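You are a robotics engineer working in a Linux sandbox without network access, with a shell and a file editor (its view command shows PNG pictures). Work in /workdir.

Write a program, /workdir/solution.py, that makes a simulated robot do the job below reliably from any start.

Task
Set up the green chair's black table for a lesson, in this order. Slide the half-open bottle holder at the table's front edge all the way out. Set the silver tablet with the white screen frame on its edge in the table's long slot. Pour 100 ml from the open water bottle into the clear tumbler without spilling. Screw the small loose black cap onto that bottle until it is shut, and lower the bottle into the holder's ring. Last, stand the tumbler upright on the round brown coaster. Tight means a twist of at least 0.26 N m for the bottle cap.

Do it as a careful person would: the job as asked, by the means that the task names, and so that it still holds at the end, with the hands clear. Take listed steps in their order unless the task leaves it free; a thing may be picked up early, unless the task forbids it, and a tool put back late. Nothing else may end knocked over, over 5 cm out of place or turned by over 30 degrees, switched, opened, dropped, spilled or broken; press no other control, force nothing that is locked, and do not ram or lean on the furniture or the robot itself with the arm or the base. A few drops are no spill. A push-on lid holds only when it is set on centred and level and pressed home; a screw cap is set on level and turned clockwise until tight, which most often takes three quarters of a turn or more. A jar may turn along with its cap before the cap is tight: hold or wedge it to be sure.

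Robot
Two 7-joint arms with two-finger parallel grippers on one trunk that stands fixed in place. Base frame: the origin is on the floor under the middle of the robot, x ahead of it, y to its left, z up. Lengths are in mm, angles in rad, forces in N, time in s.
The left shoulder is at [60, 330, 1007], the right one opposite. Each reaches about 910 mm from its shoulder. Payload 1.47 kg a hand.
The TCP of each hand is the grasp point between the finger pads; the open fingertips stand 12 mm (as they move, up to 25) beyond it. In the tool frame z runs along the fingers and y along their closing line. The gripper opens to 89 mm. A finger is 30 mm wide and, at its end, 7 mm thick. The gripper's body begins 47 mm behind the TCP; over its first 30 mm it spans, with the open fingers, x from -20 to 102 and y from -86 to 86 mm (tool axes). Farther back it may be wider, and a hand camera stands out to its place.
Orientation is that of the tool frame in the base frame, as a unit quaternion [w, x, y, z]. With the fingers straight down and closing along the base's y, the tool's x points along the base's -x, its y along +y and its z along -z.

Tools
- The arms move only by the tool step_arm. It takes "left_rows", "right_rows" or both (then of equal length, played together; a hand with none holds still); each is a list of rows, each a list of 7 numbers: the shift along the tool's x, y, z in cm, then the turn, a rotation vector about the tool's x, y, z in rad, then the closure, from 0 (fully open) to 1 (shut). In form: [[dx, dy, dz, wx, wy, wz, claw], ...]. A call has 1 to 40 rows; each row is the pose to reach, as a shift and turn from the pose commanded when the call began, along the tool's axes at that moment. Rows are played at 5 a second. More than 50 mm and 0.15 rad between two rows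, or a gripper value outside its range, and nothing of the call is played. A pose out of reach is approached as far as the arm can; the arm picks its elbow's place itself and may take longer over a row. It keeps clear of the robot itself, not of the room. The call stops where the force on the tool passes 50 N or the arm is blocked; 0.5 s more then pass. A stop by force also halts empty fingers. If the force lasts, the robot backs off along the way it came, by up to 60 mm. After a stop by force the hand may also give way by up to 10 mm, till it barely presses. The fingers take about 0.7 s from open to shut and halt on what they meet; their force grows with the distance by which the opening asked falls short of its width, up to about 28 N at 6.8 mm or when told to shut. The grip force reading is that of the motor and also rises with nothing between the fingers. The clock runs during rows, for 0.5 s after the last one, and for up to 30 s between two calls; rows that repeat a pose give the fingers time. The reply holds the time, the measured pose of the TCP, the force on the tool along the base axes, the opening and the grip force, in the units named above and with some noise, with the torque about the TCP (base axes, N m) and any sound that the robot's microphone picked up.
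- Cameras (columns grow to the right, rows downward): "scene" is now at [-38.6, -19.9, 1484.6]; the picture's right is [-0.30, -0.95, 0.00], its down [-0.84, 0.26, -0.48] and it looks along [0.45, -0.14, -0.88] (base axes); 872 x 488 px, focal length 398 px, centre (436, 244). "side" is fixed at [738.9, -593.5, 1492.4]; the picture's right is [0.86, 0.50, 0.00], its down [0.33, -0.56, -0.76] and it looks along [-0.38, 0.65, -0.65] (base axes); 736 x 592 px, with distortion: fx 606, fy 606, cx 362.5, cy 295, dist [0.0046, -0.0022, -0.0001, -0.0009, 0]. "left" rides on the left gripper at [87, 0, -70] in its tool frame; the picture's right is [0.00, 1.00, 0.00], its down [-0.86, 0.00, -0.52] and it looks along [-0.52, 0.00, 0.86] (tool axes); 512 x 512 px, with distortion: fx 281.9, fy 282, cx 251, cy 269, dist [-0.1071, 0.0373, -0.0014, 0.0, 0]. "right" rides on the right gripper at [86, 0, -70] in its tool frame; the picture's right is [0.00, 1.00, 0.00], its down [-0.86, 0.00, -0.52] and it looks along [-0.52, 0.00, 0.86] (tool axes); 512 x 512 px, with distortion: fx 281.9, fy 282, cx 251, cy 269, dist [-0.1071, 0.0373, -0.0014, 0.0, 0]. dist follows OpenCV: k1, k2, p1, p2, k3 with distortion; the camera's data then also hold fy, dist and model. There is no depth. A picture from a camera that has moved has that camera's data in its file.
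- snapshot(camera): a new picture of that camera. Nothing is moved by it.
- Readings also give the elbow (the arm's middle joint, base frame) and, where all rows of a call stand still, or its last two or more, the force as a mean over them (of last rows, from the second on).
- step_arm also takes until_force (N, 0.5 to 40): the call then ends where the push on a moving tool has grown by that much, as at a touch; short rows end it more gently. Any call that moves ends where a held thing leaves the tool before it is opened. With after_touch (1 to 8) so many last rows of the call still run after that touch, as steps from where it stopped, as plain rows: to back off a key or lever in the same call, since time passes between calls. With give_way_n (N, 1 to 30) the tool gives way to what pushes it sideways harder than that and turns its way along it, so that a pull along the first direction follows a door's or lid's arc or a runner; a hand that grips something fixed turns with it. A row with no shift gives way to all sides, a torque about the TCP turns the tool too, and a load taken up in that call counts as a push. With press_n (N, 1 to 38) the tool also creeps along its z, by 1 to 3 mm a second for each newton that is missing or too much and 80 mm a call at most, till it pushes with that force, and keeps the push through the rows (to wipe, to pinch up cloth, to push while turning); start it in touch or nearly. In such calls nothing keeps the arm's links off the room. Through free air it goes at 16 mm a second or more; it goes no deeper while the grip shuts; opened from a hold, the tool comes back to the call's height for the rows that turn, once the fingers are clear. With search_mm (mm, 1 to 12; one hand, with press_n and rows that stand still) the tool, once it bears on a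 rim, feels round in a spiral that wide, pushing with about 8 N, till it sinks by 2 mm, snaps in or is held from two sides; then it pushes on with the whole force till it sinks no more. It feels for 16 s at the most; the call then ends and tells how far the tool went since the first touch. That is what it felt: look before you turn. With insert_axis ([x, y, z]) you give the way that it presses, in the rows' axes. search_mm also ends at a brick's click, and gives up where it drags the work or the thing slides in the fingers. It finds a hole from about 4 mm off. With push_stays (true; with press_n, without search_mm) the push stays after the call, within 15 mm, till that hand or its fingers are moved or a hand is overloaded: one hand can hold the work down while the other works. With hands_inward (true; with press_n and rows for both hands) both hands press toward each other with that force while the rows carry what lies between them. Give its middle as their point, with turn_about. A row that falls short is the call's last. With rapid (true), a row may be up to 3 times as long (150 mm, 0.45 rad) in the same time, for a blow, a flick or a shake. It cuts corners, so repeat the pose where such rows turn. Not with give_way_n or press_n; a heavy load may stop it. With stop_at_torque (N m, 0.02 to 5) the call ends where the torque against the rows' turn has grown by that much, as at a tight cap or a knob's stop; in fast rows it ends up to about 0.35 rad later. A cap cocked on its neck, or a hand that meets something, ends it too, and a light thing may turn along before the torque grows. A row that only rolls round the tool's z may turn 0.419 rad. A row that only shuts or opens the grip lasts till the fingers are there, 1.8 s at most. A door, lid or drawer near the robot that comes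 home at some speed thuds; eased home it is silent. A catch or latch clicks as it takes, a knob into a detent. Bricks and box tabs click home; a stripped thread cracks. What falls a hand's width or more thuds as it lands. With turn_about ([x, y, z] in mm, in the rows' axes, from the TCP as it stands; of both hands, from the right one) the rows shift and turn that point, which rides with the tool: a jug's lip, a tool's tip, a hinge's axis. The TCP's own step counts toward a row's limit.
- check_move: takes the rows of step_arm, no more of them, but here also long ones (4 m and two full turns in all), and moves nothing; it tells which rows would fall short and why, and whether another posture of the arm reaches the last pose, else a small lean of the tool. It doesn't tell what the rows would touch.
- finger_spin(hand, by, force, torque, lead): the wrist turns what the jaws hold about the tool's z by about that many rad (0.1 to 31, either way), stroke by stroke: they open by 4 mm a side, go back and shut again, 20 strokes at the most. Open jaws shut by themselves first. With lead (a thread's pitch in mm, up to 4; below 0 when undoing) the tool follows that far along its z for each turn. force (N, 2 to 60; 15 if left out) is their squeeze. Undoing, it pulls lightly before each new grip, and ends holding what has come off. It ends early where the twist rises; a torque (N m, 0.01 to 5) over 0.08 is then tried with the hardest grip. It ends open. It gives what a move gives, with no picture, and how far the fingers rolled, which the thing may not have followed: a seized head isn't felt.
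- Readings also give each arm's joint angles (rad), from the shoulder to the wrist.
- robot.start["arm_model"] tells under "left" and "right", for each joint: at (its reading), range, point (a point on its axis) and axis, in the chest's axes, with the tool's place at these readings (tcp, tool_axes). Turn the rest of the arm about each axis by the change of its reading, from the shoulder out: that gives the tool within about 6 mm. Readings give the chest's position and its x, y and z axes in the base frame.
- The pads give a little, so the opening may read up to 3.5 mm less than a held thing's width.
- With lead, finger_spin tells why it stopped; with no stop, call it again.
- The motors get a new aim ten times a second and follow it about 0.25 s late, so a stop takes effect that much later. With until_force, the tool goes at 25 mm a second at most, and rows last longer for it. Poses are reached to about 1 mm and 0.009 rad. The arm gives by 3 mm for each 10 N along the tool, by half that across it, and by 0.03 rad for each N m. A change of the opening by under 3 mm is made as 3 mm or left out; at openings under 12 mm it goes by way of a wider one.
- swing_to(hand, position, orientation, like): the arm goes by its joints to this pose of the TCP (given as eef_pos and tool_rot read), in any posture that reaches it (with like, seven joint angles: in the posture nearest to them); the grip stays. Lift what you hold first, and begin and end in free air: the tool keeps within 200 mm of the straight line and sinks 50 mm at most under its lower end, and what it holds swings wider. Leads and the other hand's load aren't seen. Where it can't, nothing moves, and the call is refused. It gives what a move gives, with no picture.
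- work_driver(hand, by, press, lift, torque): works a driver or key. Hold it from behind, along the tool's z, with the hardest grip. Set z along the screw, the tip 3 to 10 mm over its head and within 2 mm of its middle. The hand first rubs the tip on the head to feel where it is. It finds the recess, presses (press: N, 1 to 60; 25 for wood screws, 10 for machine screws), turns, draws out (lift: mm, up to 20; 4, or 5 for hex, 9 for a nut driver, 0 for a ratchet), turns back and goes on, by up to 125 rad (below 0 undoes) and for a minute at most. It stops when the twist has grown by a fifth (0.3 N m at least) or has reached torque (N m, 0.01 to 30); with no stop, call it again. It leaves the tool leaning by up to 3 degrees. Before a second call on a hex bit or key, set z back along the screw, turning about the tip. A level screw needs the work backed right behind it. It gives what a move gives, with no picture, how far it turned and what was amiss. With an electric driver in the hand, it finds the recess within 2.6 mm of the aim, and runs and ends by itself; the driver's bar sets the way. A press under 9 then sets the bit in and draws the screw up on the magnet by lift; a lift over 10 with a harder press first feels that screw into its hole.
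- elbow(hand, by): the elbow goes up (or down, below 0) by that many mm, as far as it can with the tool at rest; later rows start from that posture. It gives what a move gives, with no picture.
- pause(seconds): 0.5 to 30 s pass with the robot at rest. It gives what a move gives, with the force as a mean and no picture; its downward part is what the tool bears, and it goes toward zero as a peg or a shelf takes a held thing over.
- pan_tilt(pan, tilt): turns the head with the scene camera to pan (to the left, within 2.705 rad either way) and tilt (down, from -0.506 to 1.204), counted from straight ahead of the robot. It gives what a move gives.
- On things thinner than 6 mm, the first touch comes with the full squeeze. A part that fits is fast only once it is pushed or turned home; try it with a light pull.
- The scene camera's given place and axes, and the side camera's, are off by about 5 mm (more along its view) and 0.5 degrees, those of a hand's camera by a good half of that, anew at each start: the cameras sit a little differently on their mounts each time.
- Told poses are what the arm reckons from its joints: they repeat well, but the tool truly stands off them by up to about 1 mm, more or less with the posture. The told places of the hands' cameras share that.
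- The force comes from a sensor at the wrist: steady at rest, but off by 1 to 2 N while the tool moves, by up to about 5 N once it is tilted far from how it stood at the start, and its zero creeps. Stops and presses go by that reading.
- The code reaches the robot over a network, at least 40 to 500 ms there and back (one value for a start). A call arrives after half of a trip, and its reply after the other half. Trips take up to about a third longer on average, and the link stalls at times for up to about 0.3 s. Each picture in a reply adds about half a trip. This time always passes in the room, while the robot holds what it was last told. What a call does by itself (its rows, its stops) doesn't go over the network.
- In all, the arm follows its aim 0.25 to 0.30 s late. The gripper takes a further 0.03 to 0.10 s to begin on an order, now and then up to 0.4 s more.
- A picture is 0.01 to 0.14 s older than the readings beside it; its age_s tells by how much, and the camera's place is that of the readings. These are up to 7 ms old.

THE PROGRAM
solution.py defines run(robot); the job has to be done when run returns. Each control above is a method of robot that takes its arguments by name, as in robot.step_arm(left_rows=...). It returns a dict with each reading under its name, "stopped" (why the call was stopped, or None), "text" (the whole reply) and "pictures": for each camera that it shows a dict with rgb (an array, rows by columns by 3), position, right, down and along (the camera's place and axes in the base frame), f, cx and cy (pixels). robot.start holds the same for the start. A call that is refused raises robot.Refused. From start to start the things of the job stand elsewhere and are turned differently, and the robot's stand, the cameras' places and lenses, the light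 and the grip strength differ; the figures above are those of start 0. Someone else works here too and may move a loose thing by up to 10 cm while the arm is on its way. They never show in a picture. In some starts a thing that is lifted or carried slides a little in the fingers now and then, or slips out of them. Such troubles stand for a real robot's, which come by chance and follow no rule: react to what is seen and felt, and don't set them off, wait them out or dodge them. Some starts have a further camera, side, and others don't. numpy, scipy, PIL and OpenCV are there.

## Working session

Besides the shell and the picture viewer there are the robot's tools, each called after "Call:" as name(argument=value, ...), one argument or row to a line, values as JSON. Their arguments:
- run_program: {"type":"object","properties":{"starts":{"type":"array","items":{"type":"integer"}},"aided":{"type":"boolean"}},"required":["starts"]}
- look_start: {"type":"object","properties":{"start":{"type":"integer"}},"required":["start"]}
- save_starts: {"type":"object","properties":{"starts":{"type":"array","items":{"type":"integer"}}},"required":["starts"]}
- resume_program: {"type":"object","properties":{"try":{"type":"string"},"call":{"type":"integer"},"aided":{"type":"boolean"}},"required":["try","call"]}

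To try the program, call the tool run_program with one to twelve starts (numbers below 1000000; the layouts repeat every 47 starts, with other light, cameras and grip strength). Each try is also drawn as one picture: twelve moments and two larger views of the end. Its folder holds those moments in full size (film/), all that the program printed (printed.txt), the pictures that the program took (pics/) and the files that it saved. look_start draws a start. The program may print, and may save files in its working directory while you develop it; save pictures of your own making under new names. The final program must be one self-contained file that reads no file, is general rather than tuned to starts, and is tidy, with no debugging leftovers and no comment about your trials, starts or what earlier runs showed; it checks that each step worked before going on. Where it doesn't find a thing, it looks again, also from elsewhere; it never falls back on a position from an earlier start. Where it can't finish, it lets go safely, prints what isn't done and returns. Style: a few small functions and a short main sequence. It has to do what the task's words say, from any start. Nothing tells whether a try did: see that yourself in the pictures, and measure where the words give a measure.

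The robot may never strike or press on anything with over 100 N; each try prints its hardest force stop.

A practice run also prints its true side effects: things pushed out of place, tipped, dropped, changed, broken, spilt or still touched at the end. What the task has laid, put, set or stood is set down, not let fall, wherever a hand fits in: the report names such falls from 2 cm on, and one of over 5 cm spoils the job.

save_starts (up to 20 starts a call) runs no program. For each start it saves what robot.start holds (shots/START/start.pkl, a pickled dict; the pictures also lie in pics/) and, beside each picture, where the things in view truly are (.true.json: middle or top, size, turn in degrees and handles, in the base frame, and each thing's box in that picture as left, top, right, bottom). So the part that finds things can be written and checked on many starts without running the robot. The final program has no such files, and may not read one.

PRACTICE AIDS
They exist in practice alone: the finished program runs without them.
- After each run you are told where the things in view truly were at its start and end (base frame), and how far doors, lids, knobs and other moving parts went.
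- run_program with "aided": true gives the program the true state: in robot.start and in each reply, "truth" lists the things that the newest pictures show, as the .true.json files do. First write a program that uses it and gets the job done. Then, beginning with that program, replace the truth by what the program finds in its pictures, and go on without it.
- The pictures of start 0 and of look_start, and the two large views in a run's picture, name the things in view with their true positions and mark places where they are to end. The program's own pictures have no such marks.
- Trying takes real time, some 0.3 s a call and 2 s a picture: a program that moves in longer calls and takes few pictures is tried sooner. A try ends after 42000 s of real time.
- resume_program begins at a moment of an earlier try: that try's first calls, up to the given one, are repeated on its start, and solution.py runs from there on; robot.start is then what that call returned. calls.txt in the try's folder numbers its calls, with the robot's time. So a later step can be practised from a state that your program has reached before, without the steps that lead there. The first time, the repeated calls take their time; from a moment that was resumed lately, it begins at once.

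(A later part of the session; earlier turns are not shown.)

```bash
cd /workdir && cat src/e_steps.py
```

```text
# ---------------------------------------------------------------- the things and the holder

def survey(scene):
    """Finds the table, measures the cameras' mounts on its edges and the tablet's, and finds the loose things."""
    views, head_turns = scene.look('scene', 'left', 'right'), [(0, .95), (.6, .95), (-.6, .95), (0, .6)]
    while not scene.recognise('table', views, np.array([420, 0]), 450, .45):
        require(head_turns, 'the table is not to be seen')
        pan, tilt = head_turns.pop(0)
        scene.robot.pan_tilt(pan=pan, tilt=tilt)
        views = scene.look('scene')
    scene.left.park()
    for stand, azimuth in (((50, -110), 160), ((130, -10), 80), ((190, -120), 0)):
        scene.overlook(scene.right, stand, (140, -60), azimuth)
        views += scene.look('right')
    scene.find('tablet', views)
    tour = scene.tour()
    views += tour + scene.look('scene')
    places, scene.mounts = refine(views, {name: scene.places[name] for name in ('table', 'tablet')}, scene.mounts)
    scene.places = {name: place[:3] for name, place in places.items()}
    for view in views:
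        view.correct(scene.mounts[view.camera])
    for name in ('bottle', 'tumbler', 'cap'):
        scene.find(name, tour)
    scene.find('coaster', [view for view in views if view.camera != 'left'])


def ring_position(scene):
    """How far out the holder's ring is, as x in the table's frame, seen from the right hand."""
    views = scene.look('right')
    scene.track_table(views + scene.look('scene'))
    require(scene.recognise('ring', views, scene.on_table(RING_OUT + 25, RING_Y), 45, .2), 'the ring is not to be seen')
    return scene.in_table(scene.places['ring'])[0]


def slide_holder_out(scene):
    """Hooks the shut fingers into the ring and draws the holder to its stop."""
    arm, axes = scene.right, scene.hand_axes(90, 90)
    scene.left.park()
    arm.travel([(scene.on_table(x, RING_Y, -2), axes) for x in (RING_OUT + 20, RING_OUT - 30)])
    arm.grip(0)
    arm.move(scene.on_table(RING_OUT + 20, RING_Y, 190))
    arm.move(scene.on_table(ring_position(scene) - 17, RING_Y, 40))
    require(not arm.feel(-42 * UP, 6, 25), 'the fingers missed the ring')
    arm.move(scene.on_table(RING_OUT - 20, RING_Y, -2), speed=30)
    stopped = arm.feel(scene.on_table(RING_OUT - 36, RING_Y, -2) - arm.position, 4.5, 10)
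    arm.move(arm.position + 8 * scene.heading(0), speed=30)
    arm.move(spot(arm.position, TOP + 190))
    require(ring_position(scene) < RING_OUT + (5 if stopped else 2), 'the holder is not all the way out')
    arm.park()


# ---------------------------------------------------------------- the tablet

def steady_table(scene):
    """Sets the left hand's fingers on a free spot, as the chair swivels under the least sideways push."""
    arm, options = scene.left, []
    for x, y, azimuth in itertools.product((30, 90), (270, 310, 220), (-140, 80, -90, 170)):
        poses = [(scene.on_table(x, y, TIPS + height), scene.hand_axes(azimuth, 90)) for height in (120, 60, 0)]
        options.append((scene.clearance(cloud(poses, hand_points(0))), poses))
    poses, = scene.choose(arm, options)
    arm.travel(poses)
    arm.grip(0)
    arm.move(poses[-1][0] + 15 * UP)
    require(arm.feel(-25 * UP, 3), 'the left hand did not meet the table')


def tablet_end(scene, side):
    """The middle of the lying tablet's left (1) or right (-1) end, in the table's frame."""
    tablet = scene.places['tablet']
    return scene.in_table(spot(tablet, 0) + side * TABLET_LENGTH / 2 * heading(tablet[2] + 90))


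def push_tablet(scene, distance):
    """Pushes the tablet to the right by its end: with spread fingers or, if that is barred, briefly off centre."""
    arm, options, (x, y, _) = scene.right, [], tablet_end(scene, 1)
    skew = np.sin(np.radians(scene.places['tablet'][2] - scene.places['table'][2]))
    stances = (70, 0), (30, 0), (20, -20), (20, 20), (20, -35), (20, 35), (10, -48)
    for (opening, aside), lean in itertools.product(stances, (0, 14, 26, 36)):
        behind = 19.5 - lean / 4 + skew * aside + abs(skew) * opening / 2
        poses = [(scene.on_table(x + aside, y + behind, TIPS + height), scene.hand_axes(-90, 90 + lean))
                 for height in (170, 80, 20, 0)]
        options.append((scene.clearance(cloud(poses, hand_points(opening))), poses, opening, aside))
    poses, opening, aside = scene.choose(arm, options, 10)
    arm.travel(poses)
    arm.grip(opening)
    scene.approach(arm, 'tablet', poses[:-1], ['right', 'scene'])
    require(arm.feel(-35 * UP, 3) and arm.position[2] < TOP + TIPS + 8, 'the fingers did not reach the table')
    distance, way = min(distance, 25) if aside else distance, scene.heading(-90)
    arm.move(arm.position + 2.5 * UP, speed=30)
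    scene.left.follow([(scene.left.position - 2.3 * UP, scene.left.axes)] * 2)  # the arm's give makes a steady hold
    arm.move(arm.position + (distance + 4) * way, speed=25)
    arm.way_out = 20 * UP - 6 * way
    arm.withdraw()
    scene.places['tablet'] = scene.places['tablet'] + distance * way


def overhang_tablet(scene):
    """Slides the tablet's end out over the table's right edge: only a little if it would drag the coaster along."""
    for pushes in range(6):
        scene.overlook(scene.right, (90, -110), (140, -100), 0)
        views = scene.look('right', 'scene')
        scene.track_table(views)
        if not scene.confirm('tablet', views):
            scene.find('tablet', views)
        scene.recognise('coaster', views, scene.places['coaster'], 60, .35)
        x, y, _ = scene.in_table(scene.places['coaster']) - scene.in_table(scene.places['tablet'])
        on_coaster = abs(x) < TABLET_WIDTH / 2 + 54 and abs(y) < TABLET_LENGTH / 2 + 50
        distance = tablet_end(scene, -1)[1] - RIGHT_EDGE + (32 + 4 * scene.misses if on_coaster else 66)
        if distance < 4 + 2 * pushes * (not on_coaster):
            scene.left.withdraw()
            return
        if scene.left.position[2] > TOP + 50:
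            steady_table(scene)
        push_tablet(scene, distance)
    raise Failure('the tablet does not slide')


def check_tablet_stands(scene, y):
    """Finds the upper edge of the tablet, which may lean either way in the slot."""
    views, fits = scene.look('left', 'scene'), []
    for lean in np.radians(np.arange(-36, 37, 4)):
        edge = TABLET_WIDTH * np.sin(lean), y, TABLET_WIDTH * np.cos(lean) - SLOT_DEPTH
        shapes = [outline(5, TABLET_LENGTH / 2, 1, TOP + edge[2])]
        fits.append((search(views, shapes, scene.on_table(*edge), 8, 1.5, [scene.places['table'][2]])[1], edge))
    require(max(fits)[0] > .5, 'the tablet is not seen standing')
    scene.tablet_edge = max(fits)[1]


def stand_tablet(scene):
    """Pinches the tablet's free end and stands it in the slot on the long edge that has no buttons."""
    overhang_tablet(scene)
    arm, options, middle = scene.right, [], -45
    inset = TABLET_LENGTH / 2 - min(21, RIGHT_EDGE - tablet_end(scene, -1)[1] - TIPS - 8 - 2 * scene.misses)
    scene.locate('tablet')
    tablet = scene.places['tablet']
    along = heading(tablet[2] + 90)
    for slant in (8, 4, 0):
        poses = [(spot(tablet, TOP + 5) - (inset + back) * along, hand_axes(tablet[2] + 90 + slant, 0, 90))
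                 for back in (70, 45, 0)]
        poses.append((scene.on_table(0, middle - inset, TABLET_WIDTH / 2 + 25), scene.hand_axes(90, slant)))
        options.append((100, poses))
    poses, = scene.choose(arm, options)
    arm.travel(poses)
    arm.grip(44)
    scene.approach(arm, 'tablet', poses[:-1], ['left', 'scene'])
    arm.take('tablet', scene.places['tablet'], (4, 12))
    above, upright = poses[-1]
    arm.move(arm.position + 25 * UP, speed=40)
    arm.check_hold()
    arm.move(spot(arm.position, above[2]), upright, speed=110)
    arm.check_hold()
    scene.track_table(scene.look('left', 'scene'))
    arm.move(above, speed=70)
    arm.lower_into(scene.on_table(0, middle - inset, TABLET_WIDTH / 2 - SLOT_DEPTH), upright, SLOT_DEPTH,
                   [x * scene.heading(0) for x in (0, 3, -3, 6, -6)], 6)
    arm.release(16)
    arm.grip(89)
    arm.way_out = 70 * scene.heading(-90)
    arm.withdraw()
    check_tablet_stands(scene, middle)


# ---------------------------------------------------------------- the water

def tilted(tumbler, upright, direction, angle):
    """The pose that tips the bottle towards the direction, with its lip over the tumbler once water may run."""
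    sine, cosine, neck = np.sin(np.radians(angle)), np.cos(np.radians(angle)), BOTTLE_HEIGHT - GRIP_HEIGHT
    back = max(104, neck * sine + MOUTH_RADIUS * cosine + 14)
    lip = TOP + TUMBLER_HEIGHT + np.interp(angle, [60, 70, 80, 90], [36, 22, 14, 12])
    z = max(TOP + 94, lip - neck * cosine + MOUTH_RADIUS * sine)
    return spot(tumbler, z) - back * heading(direction), turn(angle * heading(direction + 90)) @ upright


def take_tumbler(scene, arm, target):
    """Takes the tumbler from the side or, for lack of room, by its rim, and carries it over the target."""
    options, grips = [], ((8, 58), (25, 73), (45, 76), (65, 76), (85, 76))
    azimuths = arm.sense * np.array([60, 45, 80, 30, 100, 15, 0, -20])
    scene.other(arm).park()
    for (pitch, height), swivel, azimuth in itertools.product(grips, (0, -30, 30), azimuths):
        axes = scene.hand_axes(azimuth, pitch)
        poses = [(spot(scene.places['tumbler'], TOP + height) - back * axes[:, 2], axes) for back in (120, 60, 1)]
        end = poses[-1][0] + spot(target - scene.places['tumbler'], 24), scene.hand_axes(azimuth + swivel, pitch)
        ending = [(end[0] - back * end[1][:, 2] - 24 * UP, end[1]) for back in (0, 70)]
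        gap = scene.clearance(cloud(poses + ending, hand_points(89)), ['tumbler', 'coaster'])
        options.append((gap, poses + between(poses[-1], end, (.3, .6)) + ending, end))
    poses, end = scene.choose(arm, options, 15)
    arm.travel(poses)
    arm.grip(89)
    scene.approach(arm, 'tumbler', poses[:3], [arm.name])
    arm.take('tumbler', scene.places['tumbler'], (70, 83))
    scene.lift(arm, 24)
    scene.carry(arm, *end)


def set_tumbler_down(scene, arm):
    require(arm.feel(-36 * UP, 3, 10), 'the tumbler met no ground')
    arm.check_hold()
    arm.release()
    scene.places['tumbler'], arm.way_out = spot(arm.position, 0), -70 * arm.axes[:, 2]
    arm.park()


def make_room(scene):
    """Moves the tumbler to a roomy spot if it stands near the tablet or far away, or if a hand has found no room."""
    def reach(place):
        return apart(place, scene.right.pivots[1])

    def room(place):
        keep_off = [('bottle', 45, 128), ('cap', 0, 85), ('coaster', 0, 95)]  # the hand needs the bottle's right side
        gaps = [apart(place, scene.places[name] - aside * scene.heading(90)) - least
                for name, aside, least in keep_off if name in scene.places]
        return min(scene.in_table(place)[0] - 225, 830 - reach(place), *gaps)

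    x, y, _ = scene.in_table(scene.places['tumbler'])
    far, near = reach(scene.places['tumbler']) > 855, x < 225 and 'bottle' in scene.places
    if far or near or scene.cramped:
        arm = scene.left if far or near and y > 100 else scene.right
        arm, scene.cramped = scene.other(arm) if scene.misses == 3 else arm, False
        scene.locate('tumbler')
        spots = [scene.on_table(x, y) for x in range(260, 321, 15) for y in range(30, 281, 10)]
        take_tumbler(scene, arm, max(spots, key=room))
        set_tumbler_down(scene, arm)
        scene.locate('tumbler')


def lift_bottle(scene):
    """Grips the bottle from the side, along the roomiest way, and lifts it off the table."""
    arm, options = scene.right, []
    make_room(scene)
    scene.locate('bottle')
    for azimuth in (90, 80, 100, 70, 110, 75, 65, 60, 120, 130):
        axes = scene.hand_axes(azimuth, 8)
        poses = [(spot(scene.places['bottle'], TOP + GRIP_HEIGHT) - back * axes[:, 2], axes) for back in (95, 45, 0)]
        way = [(poses[0][0] + 60 * UP, axes), *poses]
        options.append((scene.clearance(cloud(way, hand_points(79)), ['bottle']), poses))
    poses, = scene.choose(arm, options)
    arm.travel(poses)
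    arm.grip(79)
    scene.approach(arm, 'bottle', poses, ['left'])
    arm.take('bottle', scene.places['bottle'], (BOTTLE_SQUEEZE + 1.5, 72), BOTTLE_SQUEEZE)
    scene.lift(arm, 30)


def plan_pour(scene):
    """The right hand's upright axes and the direction to tip in, with the points that hand and bottle sweep."""
    arm, tumbler, options = scene.right, scene.places['tumbler'], []
    hand, bottle = hand_points(arm.width), arm.bulk
    for azimuth, aside in [*itertools.product((80, 65, 95, 50), (0, -45, -65)), (80, -90), (95, -90), (110, -90)]:
        direction = scene.places['table'][2] + azimuth + aside
        poses = [tilted(tumbler, scene.hand_axes(azimuth, 8), direction, angle) for angle in (0, 25, 50, 75, 100)]
        gap = min(scene.clearance(cloud(poses, hand), ['bottle']),
                  scene.clearance(cloud(poses, bottle), ['bottle', 'tumbler']) + 14)
        options.append((gap, poses, direction))
    poses, direction = scene.choose(arm, options)
    return poses[0][1], direction, cloud(poses, np.vstack([hand, bottle]))


def check_tumbler(scene, views):
    seen, score = search(views, SHAPES['tumbler'], scene.places['tumbler'], 24, 1)
    require(score > .25 and apart(seen, scene.places['tumbler']) < 16, 'the tumbler is no longer where it was')


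def watch_tumbler(scene, swept):
    """Brings the left camera close to the tumbler, looking down at its near wall past the bottle."""
    arm, tumbler, options = scene.left, scene.places['tumbler'], []
    hand, swept = hand_points(89), KDTree(swept)
    for azimuth in (-80, -65, -95, -50, -110, -35, -125, -20, -140, 0):
        poses = [(spot(tumbler, TOP + 78) - 120 * scene.heading(azimuth), scene.hand_axes(azimuth, 8))]
        points = cloud(poses, hand)
        options.append((min(swept.query(points)[0].min() - 20, scene.clearance(points, ['bottle'])), poses))
    poses, = scene.choose(arm, options)
    arm.travel(poses)
    for height, speed in ((42, 130), (0, 50)):
        arm.move(poses[0][0] + height * UP, poses[0][1], speed)
        check_tumbler(scene, scene.look('left'))


def tumbler_wall(scene):
    """How the tumbler's wall looks now. Until water runs, this also makes sure that the tumbler is in its place."""
    views = scene.look('left')
    if not scene.poured:
        check_tumbler(scene, views)
    return near_wall(views[0], scene.places['tumbler'])


def settled_level(scene, least, most):
    """The ml in the tumbler, once two readings in a row agree, or None if no level is clear within the bounds."""
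    last = np.nan
    for _ in range(6):
        seen = water_in(tumbler_wall(scene) - scene.dry_wall, least, most)
        if seen and last and abs(seen - last) < 2.5 or not seen and last == seen:
            break
        last = seen
        scene.robot.pause(seconds=1)
    return seen


def first_flow(scene, tip):
    """Tips the bottle step by step until water shows in the tumbler, and returns that angle."""
    angle, scene.dry_wall = scene.tilt, tumbler_wall(scene)
    while water_in(tumbler_wall(scene) - scene.dry_wall, 0, 0) == 0:
        require(angle < 112, 'the bottle is empty')
        angle += np.interp(angle, [50, 75], [4, 2])
        tip([angle] * 3)
    scene.poured = LARGEST_DOSE
    return angle


def meter_out(scene, tip):
    """Pours in doses and reads the level after each. They are brief, in case the bottle shifts in the grip."""
    tip(np.linspace(0, scene.tilt, 14))
    angle, dose = (scene.tilt, 0.) if scene.poured else (first_flow(scene, tip), LARGEST_DOSE)
    least = scene.poured - 10
    while scene.poured < PORTION - 2:
        require(angle < 112, 'the bottle ran dry')
        wanted = min(LARGEST_DOSE, (PORTION - scene.poured) / 2 + 1.5)
        angle += np.clip((wanted - FADE * dose) / YIELD, -4, 2)
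        tip(angle - np.array([3.5] + [0] * 4 + [3.5] + [7] * 12))
        seen = settled_level(scene, least, scene.poured + 45)
        dose, least = (wanted, least) if seen is None else (seen - scene.poured, seen - 10)
        scene.poured, scene.tilt = scene.poured + dose, angle - 7


def pour(scene):
    """Pours the portion, and ends with the bottle upright in the right hand."""
    arm = scene.right
    scene.locate('tumbler')
    lift_bottle(scene)
    scene.locate('tumbler')
    scene.left.park()
    upright, direction, swept = plan_pour(scene)
    scene.carry(arm, *tilted(scene.places['tumbler'], upright, direction, 0))
    watch_tumbler(scene, swept)
    scene.check_aloft(arm)

    def tip(angles):
        stopped = arm.follow([tilted(scene.places['tumbler'], upright, direction, angle) for angle in angles])
        arm.check_hold()
        require(not stopped, 'the bottle met something')

    try:
        meter_out(scene, tip)
    finally:
        tip(np.r_[np.arange(np.linalg.norm(turn_of(upright.T @ arm.axes)) - 4, 0, -5), 0])
    scene.left.withdraw()


# ---------------------------------------------------------------- the cap, the ring and the coaster

def set_bottle_down(scene):
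    """Stands the bottle where the left hand has room both for it and for the cap, lets it settle and holds it again."""
    arm, options = scene.right, []
    scene.glance()
    points = np.vstack([hand_points(89), arm.bulk])
    for x, y, azimuth in itertools.product((150, 120, 180, 210, 100), (70, 30, 110, -10, -50, 150), (85, 100, 70, 115)):
        position, axes = scene.on_table(x, y, GRIP_HEIGHT), scene.hand_axes(azimuth, 8)
        way = [(position - back * axes[:, 2], axes) for back in (0, 85, 170)]
        gap = scene.clearance(cloud(way, points), ['bottle'])
        if apart(position, scene.left.pivots[1]) < 620:
            options.append((min(gap, (apart(position, scene.places['cap']) - 85) / 2.8), [(position, axes)]))
    ((position, axes),), = scene.choose(arm, options)
    scene.carry(arm, position + 26 * UP, axes)
    require(arm.feel(-38 * UP, 2.5, 10), 'the bottle did not meet the table')
    scene.places['bottle'], arm.way_out = spot(arm.position, 0), -170 * axes[:, 2]
    arm.release(76)
    arm.take('bottle', scene.places['bottle'], (BOTTLE_SQUEEZE + 1.5, 72), BOTTLE_SQUEEZE)


def take_cap(scene):
    """Grips the cap; where there is room, from two sides in turn, which centres it between the fingers."""
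    arm, options = scene.left, []
    scene.locate('cap')
    azimuths = sorted(range(-165, 31, 15), key=lambda azimuth: abs(azimuth + 60))
    for sweep, azimuth in itertools.product((90, 0), azimuths):
        axes = scene.hand_axes(azimuth, 90)
        poses = [(spot(scene.places['cap'], TOP + height), axes) for height in (130, 70, CAP_GRIP)]
        turned = between(poses[-1], (poses[-1][0], scene.hand_axes(azimuth + sweep, 90)))
        options.append((scene.clearance(cloud(poses + turned, hand_points(50)), ['cap']), poses + turned[-1:], sweep))
    poses, sweep = scene.choose(arm, options, 10)
    arm.travel(poses)
    arm.grip(50)
    scene.approach(arm, 'cap', poses[:-1], ['left'])
    if sweep:
        arm.grip(0)
        arm.grip(50)
        arm.move(arm.position, poses[-1][1], speed=180)
    arm.take('cap', scene.places['cap'], (28, 35))


def find_neck(scene):
    """Measures the neck from two opposite sides with the left camera, so that the camera's own errors cancel."""
    arm, views = scene.left, []
    scene.locate('bottle')
    for azimuth in (-120, 60):
        pose = spot(scene.places['bottle'], TOP + 240), scene.hand_axes(azimuth, 90)
        arm.travel([pose])
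        arm.move(*pose)
        views += scene.look('left')
    require(scene.confirm('bottle', views), 'the neck is not to be seen')


def seat_cap(scene):
    """Lowers the cap until it rests on the neck and feels it into place."""
    arm, on_neck = scene.left, spot(scene.places['bottle'], TOP + BOTTLE_HEIGHT + CAP_GRIP)
    arm.move(spot(arm.position, on_neck[2] + 24))
    arm.check_hold()
    arm.move(on_neck + 24 * UP, scene.hand_axes(0, 90))
    arm.check_hold()
    arm.move(on_neck + 9 * UP, speed=30)
    arm.feel(-24 * UP, 3, 8)
    arm.follow([arm.pose] * 3, press_n=6, search_mm=4)
    arm.check_hold()


def tighten_cap(scene):
    """Turns the cap until it resists. Returns whether it did, and then lies as low as a shut cap does."""
    arm = scene.left
    for _ in range(3):
        stopped = arm.spin(14, force=20, torque=TWIST, lead=3)
        if stopped:
            break
    arm.move(spot(arm.position, TOP + SHUT_HEIGHT + TIPS + 12), speed=60)
    arm.grip(0)
    low = arm.feel(-22 * UP, 3, 8) and arm.position[2] < TOP + SHUT_HEIGHT + TIPS + 2.5
    arm.move(arm.position + 10 * UP, speed=40)
    return low and 'torque asked' in (stopped or '')


def screw_cap_on(scene):
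    """Screws the cap tight while the right hand holds the bottle on the table. A cap that jams is taken off again."""
    arm = scene.left
    if not scene.right.holds():
        lift_bottle(scene)
    set_bottle_down(scene)
    find_neck(scene)
    take_cap(scene)
    arm.way_out = np.zeros(3)
    seat_cap(scene)
    if not tighten_cap(scene):
        arm.grip(50)
        arm.move(spot(arm.position, TOP + BOTTLE_HEIGHT + CAP_GRIP - 10), speed=40)
        arm.spin(-14, force=30, lead=-3)
        arm.grip(0)
        arm.move(arm.position + 30 * UP, speed=30)
        raise Failure('the cap did not shut the bottle')
    arm.load = None
    del scene.places['cap']
    scene.places['shut bottle'] = scene.places.pop('bottle')


def stow_bottle(scene):
    """Carries the shut bottle by its cap and lowers it into the holder's ring."""
    arm, axes, height = scene.left, scene.hand_axes(0, 90), SHUT_HEIGHT + 4
    if scene.right.load is None:
        scene.locate('shut bottle')
        arm.travel([(spot(scene.places['shut bottle'], TOP + height), axes)])
        scene.approach(arm, 'shut bottle', [(spot(scene.places['shut bottle'], TOP + 240), axes)] * 2, ['left'])
    arm.grip(56)
    arm.move(spot(scene.places['shut bottle'], TOP + height), speed=40)
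    arm.take('shut bottle', scene.places['shut bottle'], (28, 38))
    scene.right.release()
    scene.right.withdraw()
    scene.lift(arm, 22)
    scene.carry(arm, scene.on_table(RING_OUT, RING_Y, height + 22), axes)
    scene.track_table(scene.look('left', 'scene'))
    arm.lower_into(scene.on_table(RING_OUT, RING_Y, height - RING_DEPTH), axes, RING_DEPTH,
                   [np.zeros(3)] + [4 * scene.heading(azimuth) for azimuth in (0, 180, 90, -90)], 2.5)
    arm.release(62)
    scene.places['shut bottle'] = spot(arm.position, 0)
    arm.withdraw()


def serve_tumbler(scene):
    """Stands the tumbler on the coaster."""
    arm = scene.right
    arm.park()
    scene.locate('tumbler', 'coaster')
    make_room(scene)
    take_tumbler(scene, arm, scene.places['coaster'])
    scene.locate('coaster')
    scene.left.park()
    scene.carry(arm, spot(scene.places['coaster'], arm.position[2]), arm.axes)
    set_tumbler_down(scene, arm)
    views, rim = scene.watch('coaster'), [circle(38.7, TOP + TUMBLER_HEIGHT + 5)]
    scene.confirm('coaster', views)
    seen, score = search(views, rim, scene.places['coaster'], 20, 1)
    require(score > .2 and apart(seen, scene.places['coaster']) < 14, 'the tumbler is not on the coaster')
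    scene.left.park()


STEPS = [('find the things', survey), ('slide the holder out', slide_holder_out),
         ('stand the tablet in the slot', stand_tablet), ('pour the water', pour),
         ('screw the cap on', screw_cap_on), ('lower the bottle into the ring', stow_bottle),
         ('stand the tumbler on the coaster', serve_tumbler)]


def attempt(scene, title, step):
    """Tries a step a few times, clearing the hands after each miss."""
    scene.cramped = False
    for scene.misses in range(5):
        try:
            step(scene)
            return True
        except Exception as trouble:
            print(f'Could not {title}: {trouble}.')
            scene.let_go()
    return False


def run(robot):
    scene = Scene(robot)
    for index, (title, step) in enumerate(STEPS):
        if not attempt(scene, title, step):
            print('Not done:', '; '.join(title for title, _ in STEPS[index:]))
            return
    if scene.poured > 1.1 * PORTION:
        print(f'Not done as asked: the tumbler holds about {scene.poured:.0f} ml. All else is set up.')
    else:
        print(f'The table is set up, with about {scene.poured:.0f} ml in the tumbler.')
```

```bash
cd /workdir && cat src/c_arm.py src/d_scene.py
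```

```text
# ---------------------------------------------------------------- arms

class Arm:
    """One arm: its last readings, its kinematics and its moves."""

    def __init__(self, robot, name):
        self.robot, self.name = robot, name
        self.claw, self.way_out = 0., np.zeros(3)
        self.load = self.bulk = self.origin = self.held_width = None
        model, chest = robot.start['arm_model'][name], np.array(robot.start['chest position'])
        self.zero, (self.lowest, self.highest) = np.array(model['at']), np.array(model['range']).T
        self.pivots, self.hinges = np.array(model['point']) + chest, np.array(model['axis'])
        self.tool = np.array(model['tcp']) + chest, np.array(model['tool_axes']).T
        self.sense = self.hinges[0][2]  # the odd joints of the two arms count opposite ways
        self.home = np.array([330, -480 * self.sense, HIGH + 40]), hand_axes(60 * self.sense, 90)
        self.note(robot.start)

    def note(self, reply):
        readings = ('eef_pos', 'tool_rot', 'joint angles', 'width', 'ft_force')
        self.position, quaternion, self.joints, self.width, self.force = (
            np.array(reply[f'{self.name}_{reading}']) for reading in readings)
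        self.axes = Rotation.from_quat(np.roll(quaternion, -1)).as_matrix()
        self.pose = self.position, self.axes

    def call(self, control, **arguments):
        reply = getattr(self.robot, control)(**arguments)
        self.note(reply)
        return reply

    def forward(self, joints):
        """The tool's pose at these joint angles, and a point on each joint's axis with that axis."""
        axes, shift, pivots, hinges = np.eye(3), np.zeros(3), [], []
        for pivot, hinge, angle in zip(self.pivots, self.hinges, joints - self.zero):
            pivots.append(axes @ pivot + shift)
            hinges.append(axes @ hinge)
            axes = axes @ cv2.Rodrigues(hinge * angle)[0]
            shift = pivots[-1] - axes @ pivot
        return axes @ self.tool[0] + shift, axes @ self.tool[1], np.array(pivots), np.array(hinges)

    def forearm(self, joints):
        """Points along the middle of the wrist and the bent forearm."""
        *_, pivots, hinges = self.forward(joints)
        bend = np.array([[0, 0], [0, 55], [60, 68], [120, 58], [180, 25], [240, 0]])
        return pivots[5] - bend * [self.sense, 1] @ hinges[4:6]

    def inverse(self, pose, joints):
        """Joint angles for a pose, with the elbow up, the wrist not flipped and no joint at its limit, or None."""
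        for step in range(70):
            position, axes, pivots, hinges = self.forward(joints)
            error = np.r_[(pose[0] - position) / 300, cv2.Rodrigues(pose[1] @ axes.T)[0].ravel()]
            if step > 12 and np.linalg.norm(error) < .005:
                return joints
            jacobian = np.c_[np.cross(hinges, position - pivots) / 300, hinges].T
            solver = jacobian.T @ np.linalg.inv(jacobian @ jacobian.T + 1e-3 * np.eye(6))
            wish = -.2 * joints * (np.arange(7) == 2) * (step < 40)
            change = solver @ (error - jacobian @ wish) + wish
            change /= max(1, abs(change).max() / .3)
            joints = np.clip(joints + change, self.lowest + [.1, .1, .1, .5, .1, 1.9, .1], self.highest - .1)
        return None

    def postures(self, poses):
        """Joint angles with which the arm can go through the poses, or None. With a load it keeps its posture."""
        reach = poses[0][0] - 250 * poses[0][1][:, 2] - self.pivots[1]
        seeds = [[self.sense * np.arctan2(reach[1], reach[0]), .2, 0, 1.6, wrist, 1.3, roll]
                 for wrist, roll in itertools.product((0, 1.5, -1.5), (-1.7, 1.7))]
        best, most = None, 0
        for seed in [self.joints] if self.load else seeds:
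            track = [np.array(seed)]
            for pose in poses:
                if track[-1] is not None:
                    track.append(self.inverse(pose, track[-1]))
            if track[-1] is not None:
                room = np.minimum(track[1:] - self.lowest, self.highest - track[1:]).min() + .1 * track[1][5]
                if room > most:
                    best, most = track[1:], room
        return best

    def follow(self, poses, **options):
        """Goes through the poses at five a second. Returns why the arm stopped early, or None."""
        for first in range(0, len(poses), 40):
            rows = [[*(position - self.position) @ self.axes / 10, *np.radians(turn_of(self.axes.T @ axes)), self.claw]
                    for position, axes in poses[first:first + 40]]
            stopped = self.call('step_arm', **{f'{self.name}_rows': np.array(rows).tolist()}, **options)['stopped']
            if stopped:
                return stopped
        return None

    def move(self, position, axes=None, speed=130, slack=8):
        """Goes straight to a pose, easing in and out."""
        axes = self.axes if axes is None else axes
        for _ in range(2):  # an arm that was pressing on something needs a second go
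            count = int(np.ceil(5 * distance(self.pose, (position, axes)) / speed)) + 1
            parts = np.sin(np.arange(1, count + 1) / count * np.pi / 2) ** 2
            stopped = self.follow(between(self.pose, (position, axes), parts))
            require(not stopped, f'the {self.name} arm was stopped: {stopped}')
            if np.linalg.norm(position - self.position) < 3:
                return
        require(np.linalg.norm(position - self.position) < slack, f'the {self.name} arm fell short')

    def feel(self, shift, force, speed=15):
        """Shifts slowly until the push on the hand has grown by the force. Returns whether it did."""
        count = int(np.ceil(5 * np.linalg.norm(shift) / speed))
        poses = between(self.pose, (self.position + shift, self.axes), np.arange(1, count + 1) / count)
        return bool(self.follow(poses, until_force=force))

    def grip(self, opening):
        self.claw = float(np.clip(1 - opening / 89, 0, 1))
        if abs(self.width - opening) > 1:
            self.follow([self.pose] * 2)

    def spin(self, angle, **options):
        """Turns what the fingers hold by so many radians. Returns why they stopped early, or None."""
        stopped = self.call('finger_spin', hand=self.name, by=angle, **options)['stopped']
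        self.claw = float(np.clip(1 - self.width / 89, 0, 1))
        return stopped

    def withdraw(self):
        """Backs away from the last thing touched and rises above the table."""
        if self.way_out.any():
            self.move(self.position + self.way_out, speed=70)
        self.way_out = np.zeros(3)
        if self.position[2] < HIGH - 40:
            self.move(spot(self.position, HIGH), slack=40)

    def swing(self, poses):
        """Goes by the joints to the first pose, in a posture that suits them all."""
        track = self.postures(poses)
        require(track, f'the {self.name} arm has no posture for the move')
        self.call('swing_to', hand=self.name, position=poses[0][0].tolist(), like=track[0].tolist(),
                  orientation=np.roll(Rotation.from_matrix(poses[0][1]).as_quat(), 1).tolist())

    def travel(self, poses):
        """Takes the empty hand over the table to above the first pose."""
        poses = [(spot(poses[0][0], max(HIGH, poses[0][0][2])), poses[0][1]), *poses]
        self.withdraw()
        try:
            self.swing(poses)
        except self.robot.Refused:  # the posture changes too much for one swing
            self.swing([self.home])
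            self.swing(poses)

    def park(self):
        if np.linalg.norm(self.position - self.home[0]) > 20:
            self.travel([self.home])

    def take(self, name, place, widths, opening=0):
        """Shuts the fingers on a thing and notes its bulk in the tool frame."""
        self.grip(opening)
        if not widths[0] < self.width < widths[1]:
            self.grip(89)
            raise Failure(f'the {name} is not between the fingers')
        rims = [circle(size, z, 20)[0] for radius, height in BULK.get(name, [(1, 0)])
                for size, z in ((radius / 3, TOP), (radius, TOP), (radius, TOP + height))]
        self.load, self.origin, self.held_width = name, self.pose, self.width
        self.bulk = (np.vstack(rims) + spot(place, 0) - self.position) @ self.axes

    def holds(self):
        asked = 89 * (1 - self.claw)
        return self.load is not None and abs(self.width - self.held_width) < 5 and self.width > asked + 1.5

    def check_hold(self):
        require(self.holds(), f'the {self.load} slipped out')

    def bear(self, pose):
        """Moves the load slowly and in short legs, and halts if it drags or no longer hangs on the hand."""
        count = int(distance(self.pose, pose) / 10) + 1
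        poses = between(self.pose, pose, np.arange(count + 1) / count)
        for first in range(-7, count + 1, 8):
            before = self.force[2]
            stopped = self.follow(poses[max(first, 0):first + 8], until_force=3)
            self.check_hold()
            require(not stopped and self.force[2] < before + 1.6, f'the {self.load} drags')

    def lower_into(self, seat, axes, depth, offsets, force):
        """Lowers the load to the floor of a recess that deep, trying to the sides if it meets the rim."""
        for offset in offsets:
            self.move(seat + offset + (depth + 12) * UP, axes, speed=60)
            for _ in range(3):  # rubbing on the recess's wall also stops the hand
                self.feel((seat[2] - 4 - self.position[2]) * UP, force, 10 + depth / 6)
                self.check_hold()
                height = self.position[2] - seat[2]
                if height < min(depth / 2, 12):
                    return
                if height > depth - 7:
                    break
            self.move(spot(self.position, seat[2] + depth + 12), speed=40)
        raise Failure(f'the {self.load} does not go in')

    def release(self, opening=89):
        self.load = None
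        self.grip(opening)


# ---------------------------------------------------------------- what the robot knows of the scene

class Scene:
    """The two arms, the cameras' mounts and the last seen place of each thing."""

    def __init__(self, robot):
        self.robot, self.left, self.right = robot, Arm(robot, 'left'), Arm(robot, 'right')
        self.mounts = {camera: np.zeros(8) for camera in ('left', 'right', 'scene')}
        self.places = {}
        self.misses, self.cramped = 0, False  # how often the step in hand has failed; whether a hand has found no room
        self.tablet_edge = None  # once the tablet stands in the slot: the middle of its top, in the table's frame
        self.dry_wall = None  # how the tumbler's wall looked before the pour
        self.poured, self.tilt = 0., 42.  # the ml in the tumbler; up to this angle the bottle lets no more out

    def other(self, arm):
        return self.right if arm is self.left else self.left

    def look(self, *cameras):
        return [View(camera, self.robot.snapshot(camera=camera)['pictures'][camera], self.mounts[camera])
                for camera in cameras]

    def on_table(self, x, y, height=0):
        table = self.places['table']
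        return spot(table, TOP) + yaw(table[2]) @ [x, y, height]

    def in_table(self, place):
        table = self.places['table']
        return (spot(place, 0) - spot(table, 0)) @ yaw(table[2])

    def on_top(self, place):
        """Whether a place lies well within the table's edges."""
        x, y, _ = self.in_table(place)
        return 40 < x < 335 and -165 < y < 295

    def heading(self, azimuth):
        return heading(self.places['table'][2] + azimuth)

    def hand_axes(self, azimuth, pitch, roll=0):
        return hand_axes(self.places['table'][2] + azimuth, pitch, roll)

    def overlook(self, arm, stand, target, azimuth):
        """Puts a hand high over the table, as near to the stand as it easily gets, pointing at the target."""
        position = self.on_table(*stand, HIGH + 20 - TOP)
        reach = position[:2] - arm.pivots[1][:2]
        position[:2] -= reach * max(0, 1 - 500 / np.linalg.norm(reach))
        towards = self.on_table(*target) - position
        lean = np.cross(-UP, towards) / np.linalg.norm(towards)
        arm.travel([(position, turn(np.degrees(lean)) @ self.hand_axes(azimuth, 90))])
        arm.grip(89)

    def tour(self, shift=0):
        """Four views of the table from the left hand."""
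        if self.right.load is None:
            self.right.park()
        views = []
        for stand, azimuth in (((110, 150), 170), ((170, 90), -90), ((220, 170), 0), ((150, 230), 80)):
            self.overlook(self.left, np.add(stand, shift), (190, 140), azimuth)
            views += self.look('left')
        return views

    def recognise(self, name, views, centre, span, least):
        """Notes the place of a thing if the views show it within the span."""
        if name in BRIGHT_OUTSIDE:
            turns = np.arange(-45, 46, 3.) if span > 30 else self.places[name][2] + np.arange(-6., 7, 1.5)
            place, score = search(views, SHAPES[name], centre, span, 4 if span > 30 else 2, turns)
            if score > least:
                self.places[name] = refine(views, {name: place})[0][name][:3]
        else:
            place, score = search(views, SHAPES[name], centre, span, 1.5)
            if score > least:
                self.places[name] = search(views, SHAPES[name], place, 5, .6)[0]
        return score > least

    def confirm(self, name, views):
        """Whether the views show a thing about where it was rather than elsewhere; its place is brought up to date."""
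        place, square = self.places[name], name in BRIGHT_OUTSIDE
        best, score = search(views, SHAPES[name], place, 120, 3 if square else 1.5, [place[2]])
        margin = .15 if square or apart(best, place) < 50 else .4  # farther off, other round things look much alike
        return self.recognise(name, views, place, 12, max(.25, score - margin) if apart(best, place) > 15 else .25)

    def track_table(self, views):
        """The chair swivels and rolls easily, so its table is measured again and again."""
        require(self.recognise('table', views, self.places['table'], 30, .25), 'the table is not to be seen')

    def find(self, name, views=()):
        """Looks for a thing all over the table: in the views given, then from more and more sides."""
        for shift in (None, 0, (60, -70), (-40, 70)):
            views = views if shift is None else self.tour(shift)
            if views and self.recognise(name, views, self.on_table(175, 65), 330, .4):
                return
        raise Failure(f'the {name} is not to be seen')

    def watch(self, name):
        """A view of a thing's place from the left hand above it. The table's place is brought up to date."""
        x, y, _ = self.in_table(self.places[name])
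        self.overlook(self.left, (x - 20, max(y + 60, 150)), (x, y), 80)
        views = self.look('left')
        self.track_table(views + self.look('scene'))
        return views

    def locate(self, *names):
        """Brings the places of these things up to date, and leaves the left hand watching the first."""
        for name in names[::-1]:
            if not self.confirm(name, self.watch(name)):
                self.find(name)
                self.confirm(name, self.watch(name))

    def glance(self):
        """Brings the places of the round things up to date, as far as a tour shows them."""
        require('table' in self.places and self.left.load is None, 'there is no way to look around')
        views = self.tour()
        self.left.park()
        for name in BULK.keys() & self.places.keys() - {self.right.load}:
            self.recognise(name, views, self.places[name], 130, .4)

    def obstacles(self, ignore):
        """Upright cylinders (x, y, radius, top) that hold all that stands on the table."""
        cylinders = [(*self.places[name][:2], radius, TOP + height) for name in BULK
                     if name in self.places and name not in ignore for radius, height in BULK[name]]
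        if self.tablet_edge is not None:
            x, y, height = self.tablet_edge
            cylinders += [(*self.on_table(x * part, y + along)[:2], 10, TOP + height * part)
                          for part in (.4, .7, 1) for along in np.linspace(-100, 100, 11)]
        return np.array(cylinders).reshape(-1, 4)

    def clearance(self, points, ignore=()):
        """The least gap between these points and the things on the table."""
        x, y, z = points.T
        middle_x, middle_y, radius, top = self.obstacles(ignore).T[:, :, None]
        return np.maximum(np.hypot(x - middle_x, y - middle_y) - radius, z - top).min(initial=100)

    def choose(self, arm, options, roomy=22):
        """Of (gap, poses, ...) in order of liking: the first that is roomy, or else the roomiest, that is within reach,
        keeps the hand off the other arm and the forearm off the things."""
        other = self.other(arm)
        shoulder = other.pivots[1] + circle(100, 0, 20)[0]
        body = KDTree(np.vstack([cloud([other.pose], hand_points(other.width)), shoulder]))
        for gap, poses, *rest in sorted(options, key=lambda option: -min(option[0], roomy)):
            way = [(spot(poses[0][0], HIGH), poses[0][1]), *poses]
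            if gap > 0 and body.query(cloud(way, hand_points(60)))[0].min() > 25:
                track = arm.postures(between(arm.pose, poses[0], (.3, .6)) + poses if arm.load else way)
                if track and self.clearance(np.vstack([*map(arm.forearm, track[-len(poses):])]), [arm.load]) > 48:
                    return poses, *rest
        self.cramped = True
        raise Failure(f'the {arm.name} hand finds no room')

    def approach(self, arm, name, poses, cameras):
        """Goes through the poses, which end at a thing, making sure on the way that it has not been moved."""
        planned = self.places[name]
        for position, axes in poses:
            require(self.confirm(name, self.look(*cameras)), f'the {name} is no longer where it was')
            shift = spot(self.places[name] - planned, 0)
            arm.move(position + shift, axes, speed=110 if position is poses[0][0] else 50)
            arm.way_out = poses[0][0] + shift - arm.position

    def ground(self, arm):
        """The height of what lies under the load: the table or a low thing on it."""
        x, y, z = cloud([arm.pose], arm.bulk).T
        return max([TOP] + [top for middle_x, middle_y, radius, top in self.obstacles([arm.load])
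                            if top < z.min() + 8 and np.hypot(x - middle_x, y - middle_y).min() < radius + 6])

    def check_aloft(self, arm):
        """Dips the load towards the ground, which it meets only if it has slid down in the fingers."""
        arm.check_hold()
        position, height = arm.position, cloud([arm.pose], arm.bulk)[:, 2].min() - self.ground(arm)
        require(not arm.feel(min(13 - height, -3) * UP, 2.5, 20), f'the {arm.load} has slid down')
        arm.move(position)
        arm.check_hold()

    def lift(self, arm, height):
        arm.move(arm.position + height * UP, speed=30)
        self.check_aloft(arm)

    def carry(self, arm, position, axes):
        """Carries the load to a pose: low, and round the things in the way rather than over them."""
        def gap(poses):
            return self.clearance(cloud(poses, np.vstack([hand_points(arm.width), arm.bulk])), [arm.load])

        least = min(8, gap([arm.pose, (position, axes)]) - 2)
        across = np.cross(UP, position - arm.position) / (apart(position, arm.position) + 1e-6)
        for rise, aside in itertools.product(range(0, 201, 20), (0, 40, -40, 80, -80, 130, -130)):
            z = max(arm.position[2], position[2]) + rise
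            first, last = (spot(arm.position, z), arm.axes), (spot(position, z), axes)
            (middle, turned), = between(first, last, [.5])
            detour = middle + aside * across, turned
            way = between(first, detour) + between(detour, last)
            if gap(way) > least and (not aside or self.on_top(detour[0]) and arm.postures(way[::3])):
                break
        for pose in (first, detour if aside else last, last, (position, axes)):
            if distance(arm.pose, pose) > 2:
                arm.bear(pose)

    def take_back(self, arm):
        """Carries a load that doesn't rest on the table to where it came from, or to the nearest spot with room."""
        if not arm.holds() or self.ground(arm) < TOP + 8 and arm.feel(-6 * UP, 2.5, 8):
            return
        (position, axes), options = arm.origin, []
        arm.move(arm.position + 6 * UP, axes, speed=70)
        if arm.load in BULK:
            for shift in sorted(itertools.product(range(-150, 151, 30), repeat=2), key=np.linalg.norm):
                poses = [(position + spot(shift, 0) - back * axes[:, 2], axes) for back in (0, 50, 100)]
                gap = self.clearance(cloud(poses, np.vstack([hand_points(89), arm.bulk])), [arm.load])
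                options.append((gap * self.on_top(poses[0][0]), poses[:2]))
            position = self.choose(arm, options)[0][0][0]
        self.carry(arm, position + 24 * UP, axes)

    def put_down(self, arm):
        """Lowers the load until it rests, opens the hand and takes it clear."""
        if arm.load is not None:
            drop = max(arm.position[2] - arm.origin[0][2], 0) + 12
            require(not arm.holds() or arm.feel(-drop * UP, 2.5, 10), f'the {arm.load} finds nothing to rest on')
            self.places[arm.load] = self.places[arm.load] + spot(arm.position - arm.origin[0], 0)
            arm.release()
            arm.way_out = -60 * arm.axes[:, 2]
        arm.park()

    def let_go(self):
        """Empties both hands and takes them clear, with a look at where the things are now."""
        for action, *arm in ((self.take_back, self.left), (self.put_down, self.left), (self.glance,),
                             (self.take_back, self.right), (self.put_down, self.right)):
            try:
                action(*arm)
            except (Failure, self.robot.Refused) as trouble:
                print(f'While clearing the hands: {trouble}.')
```

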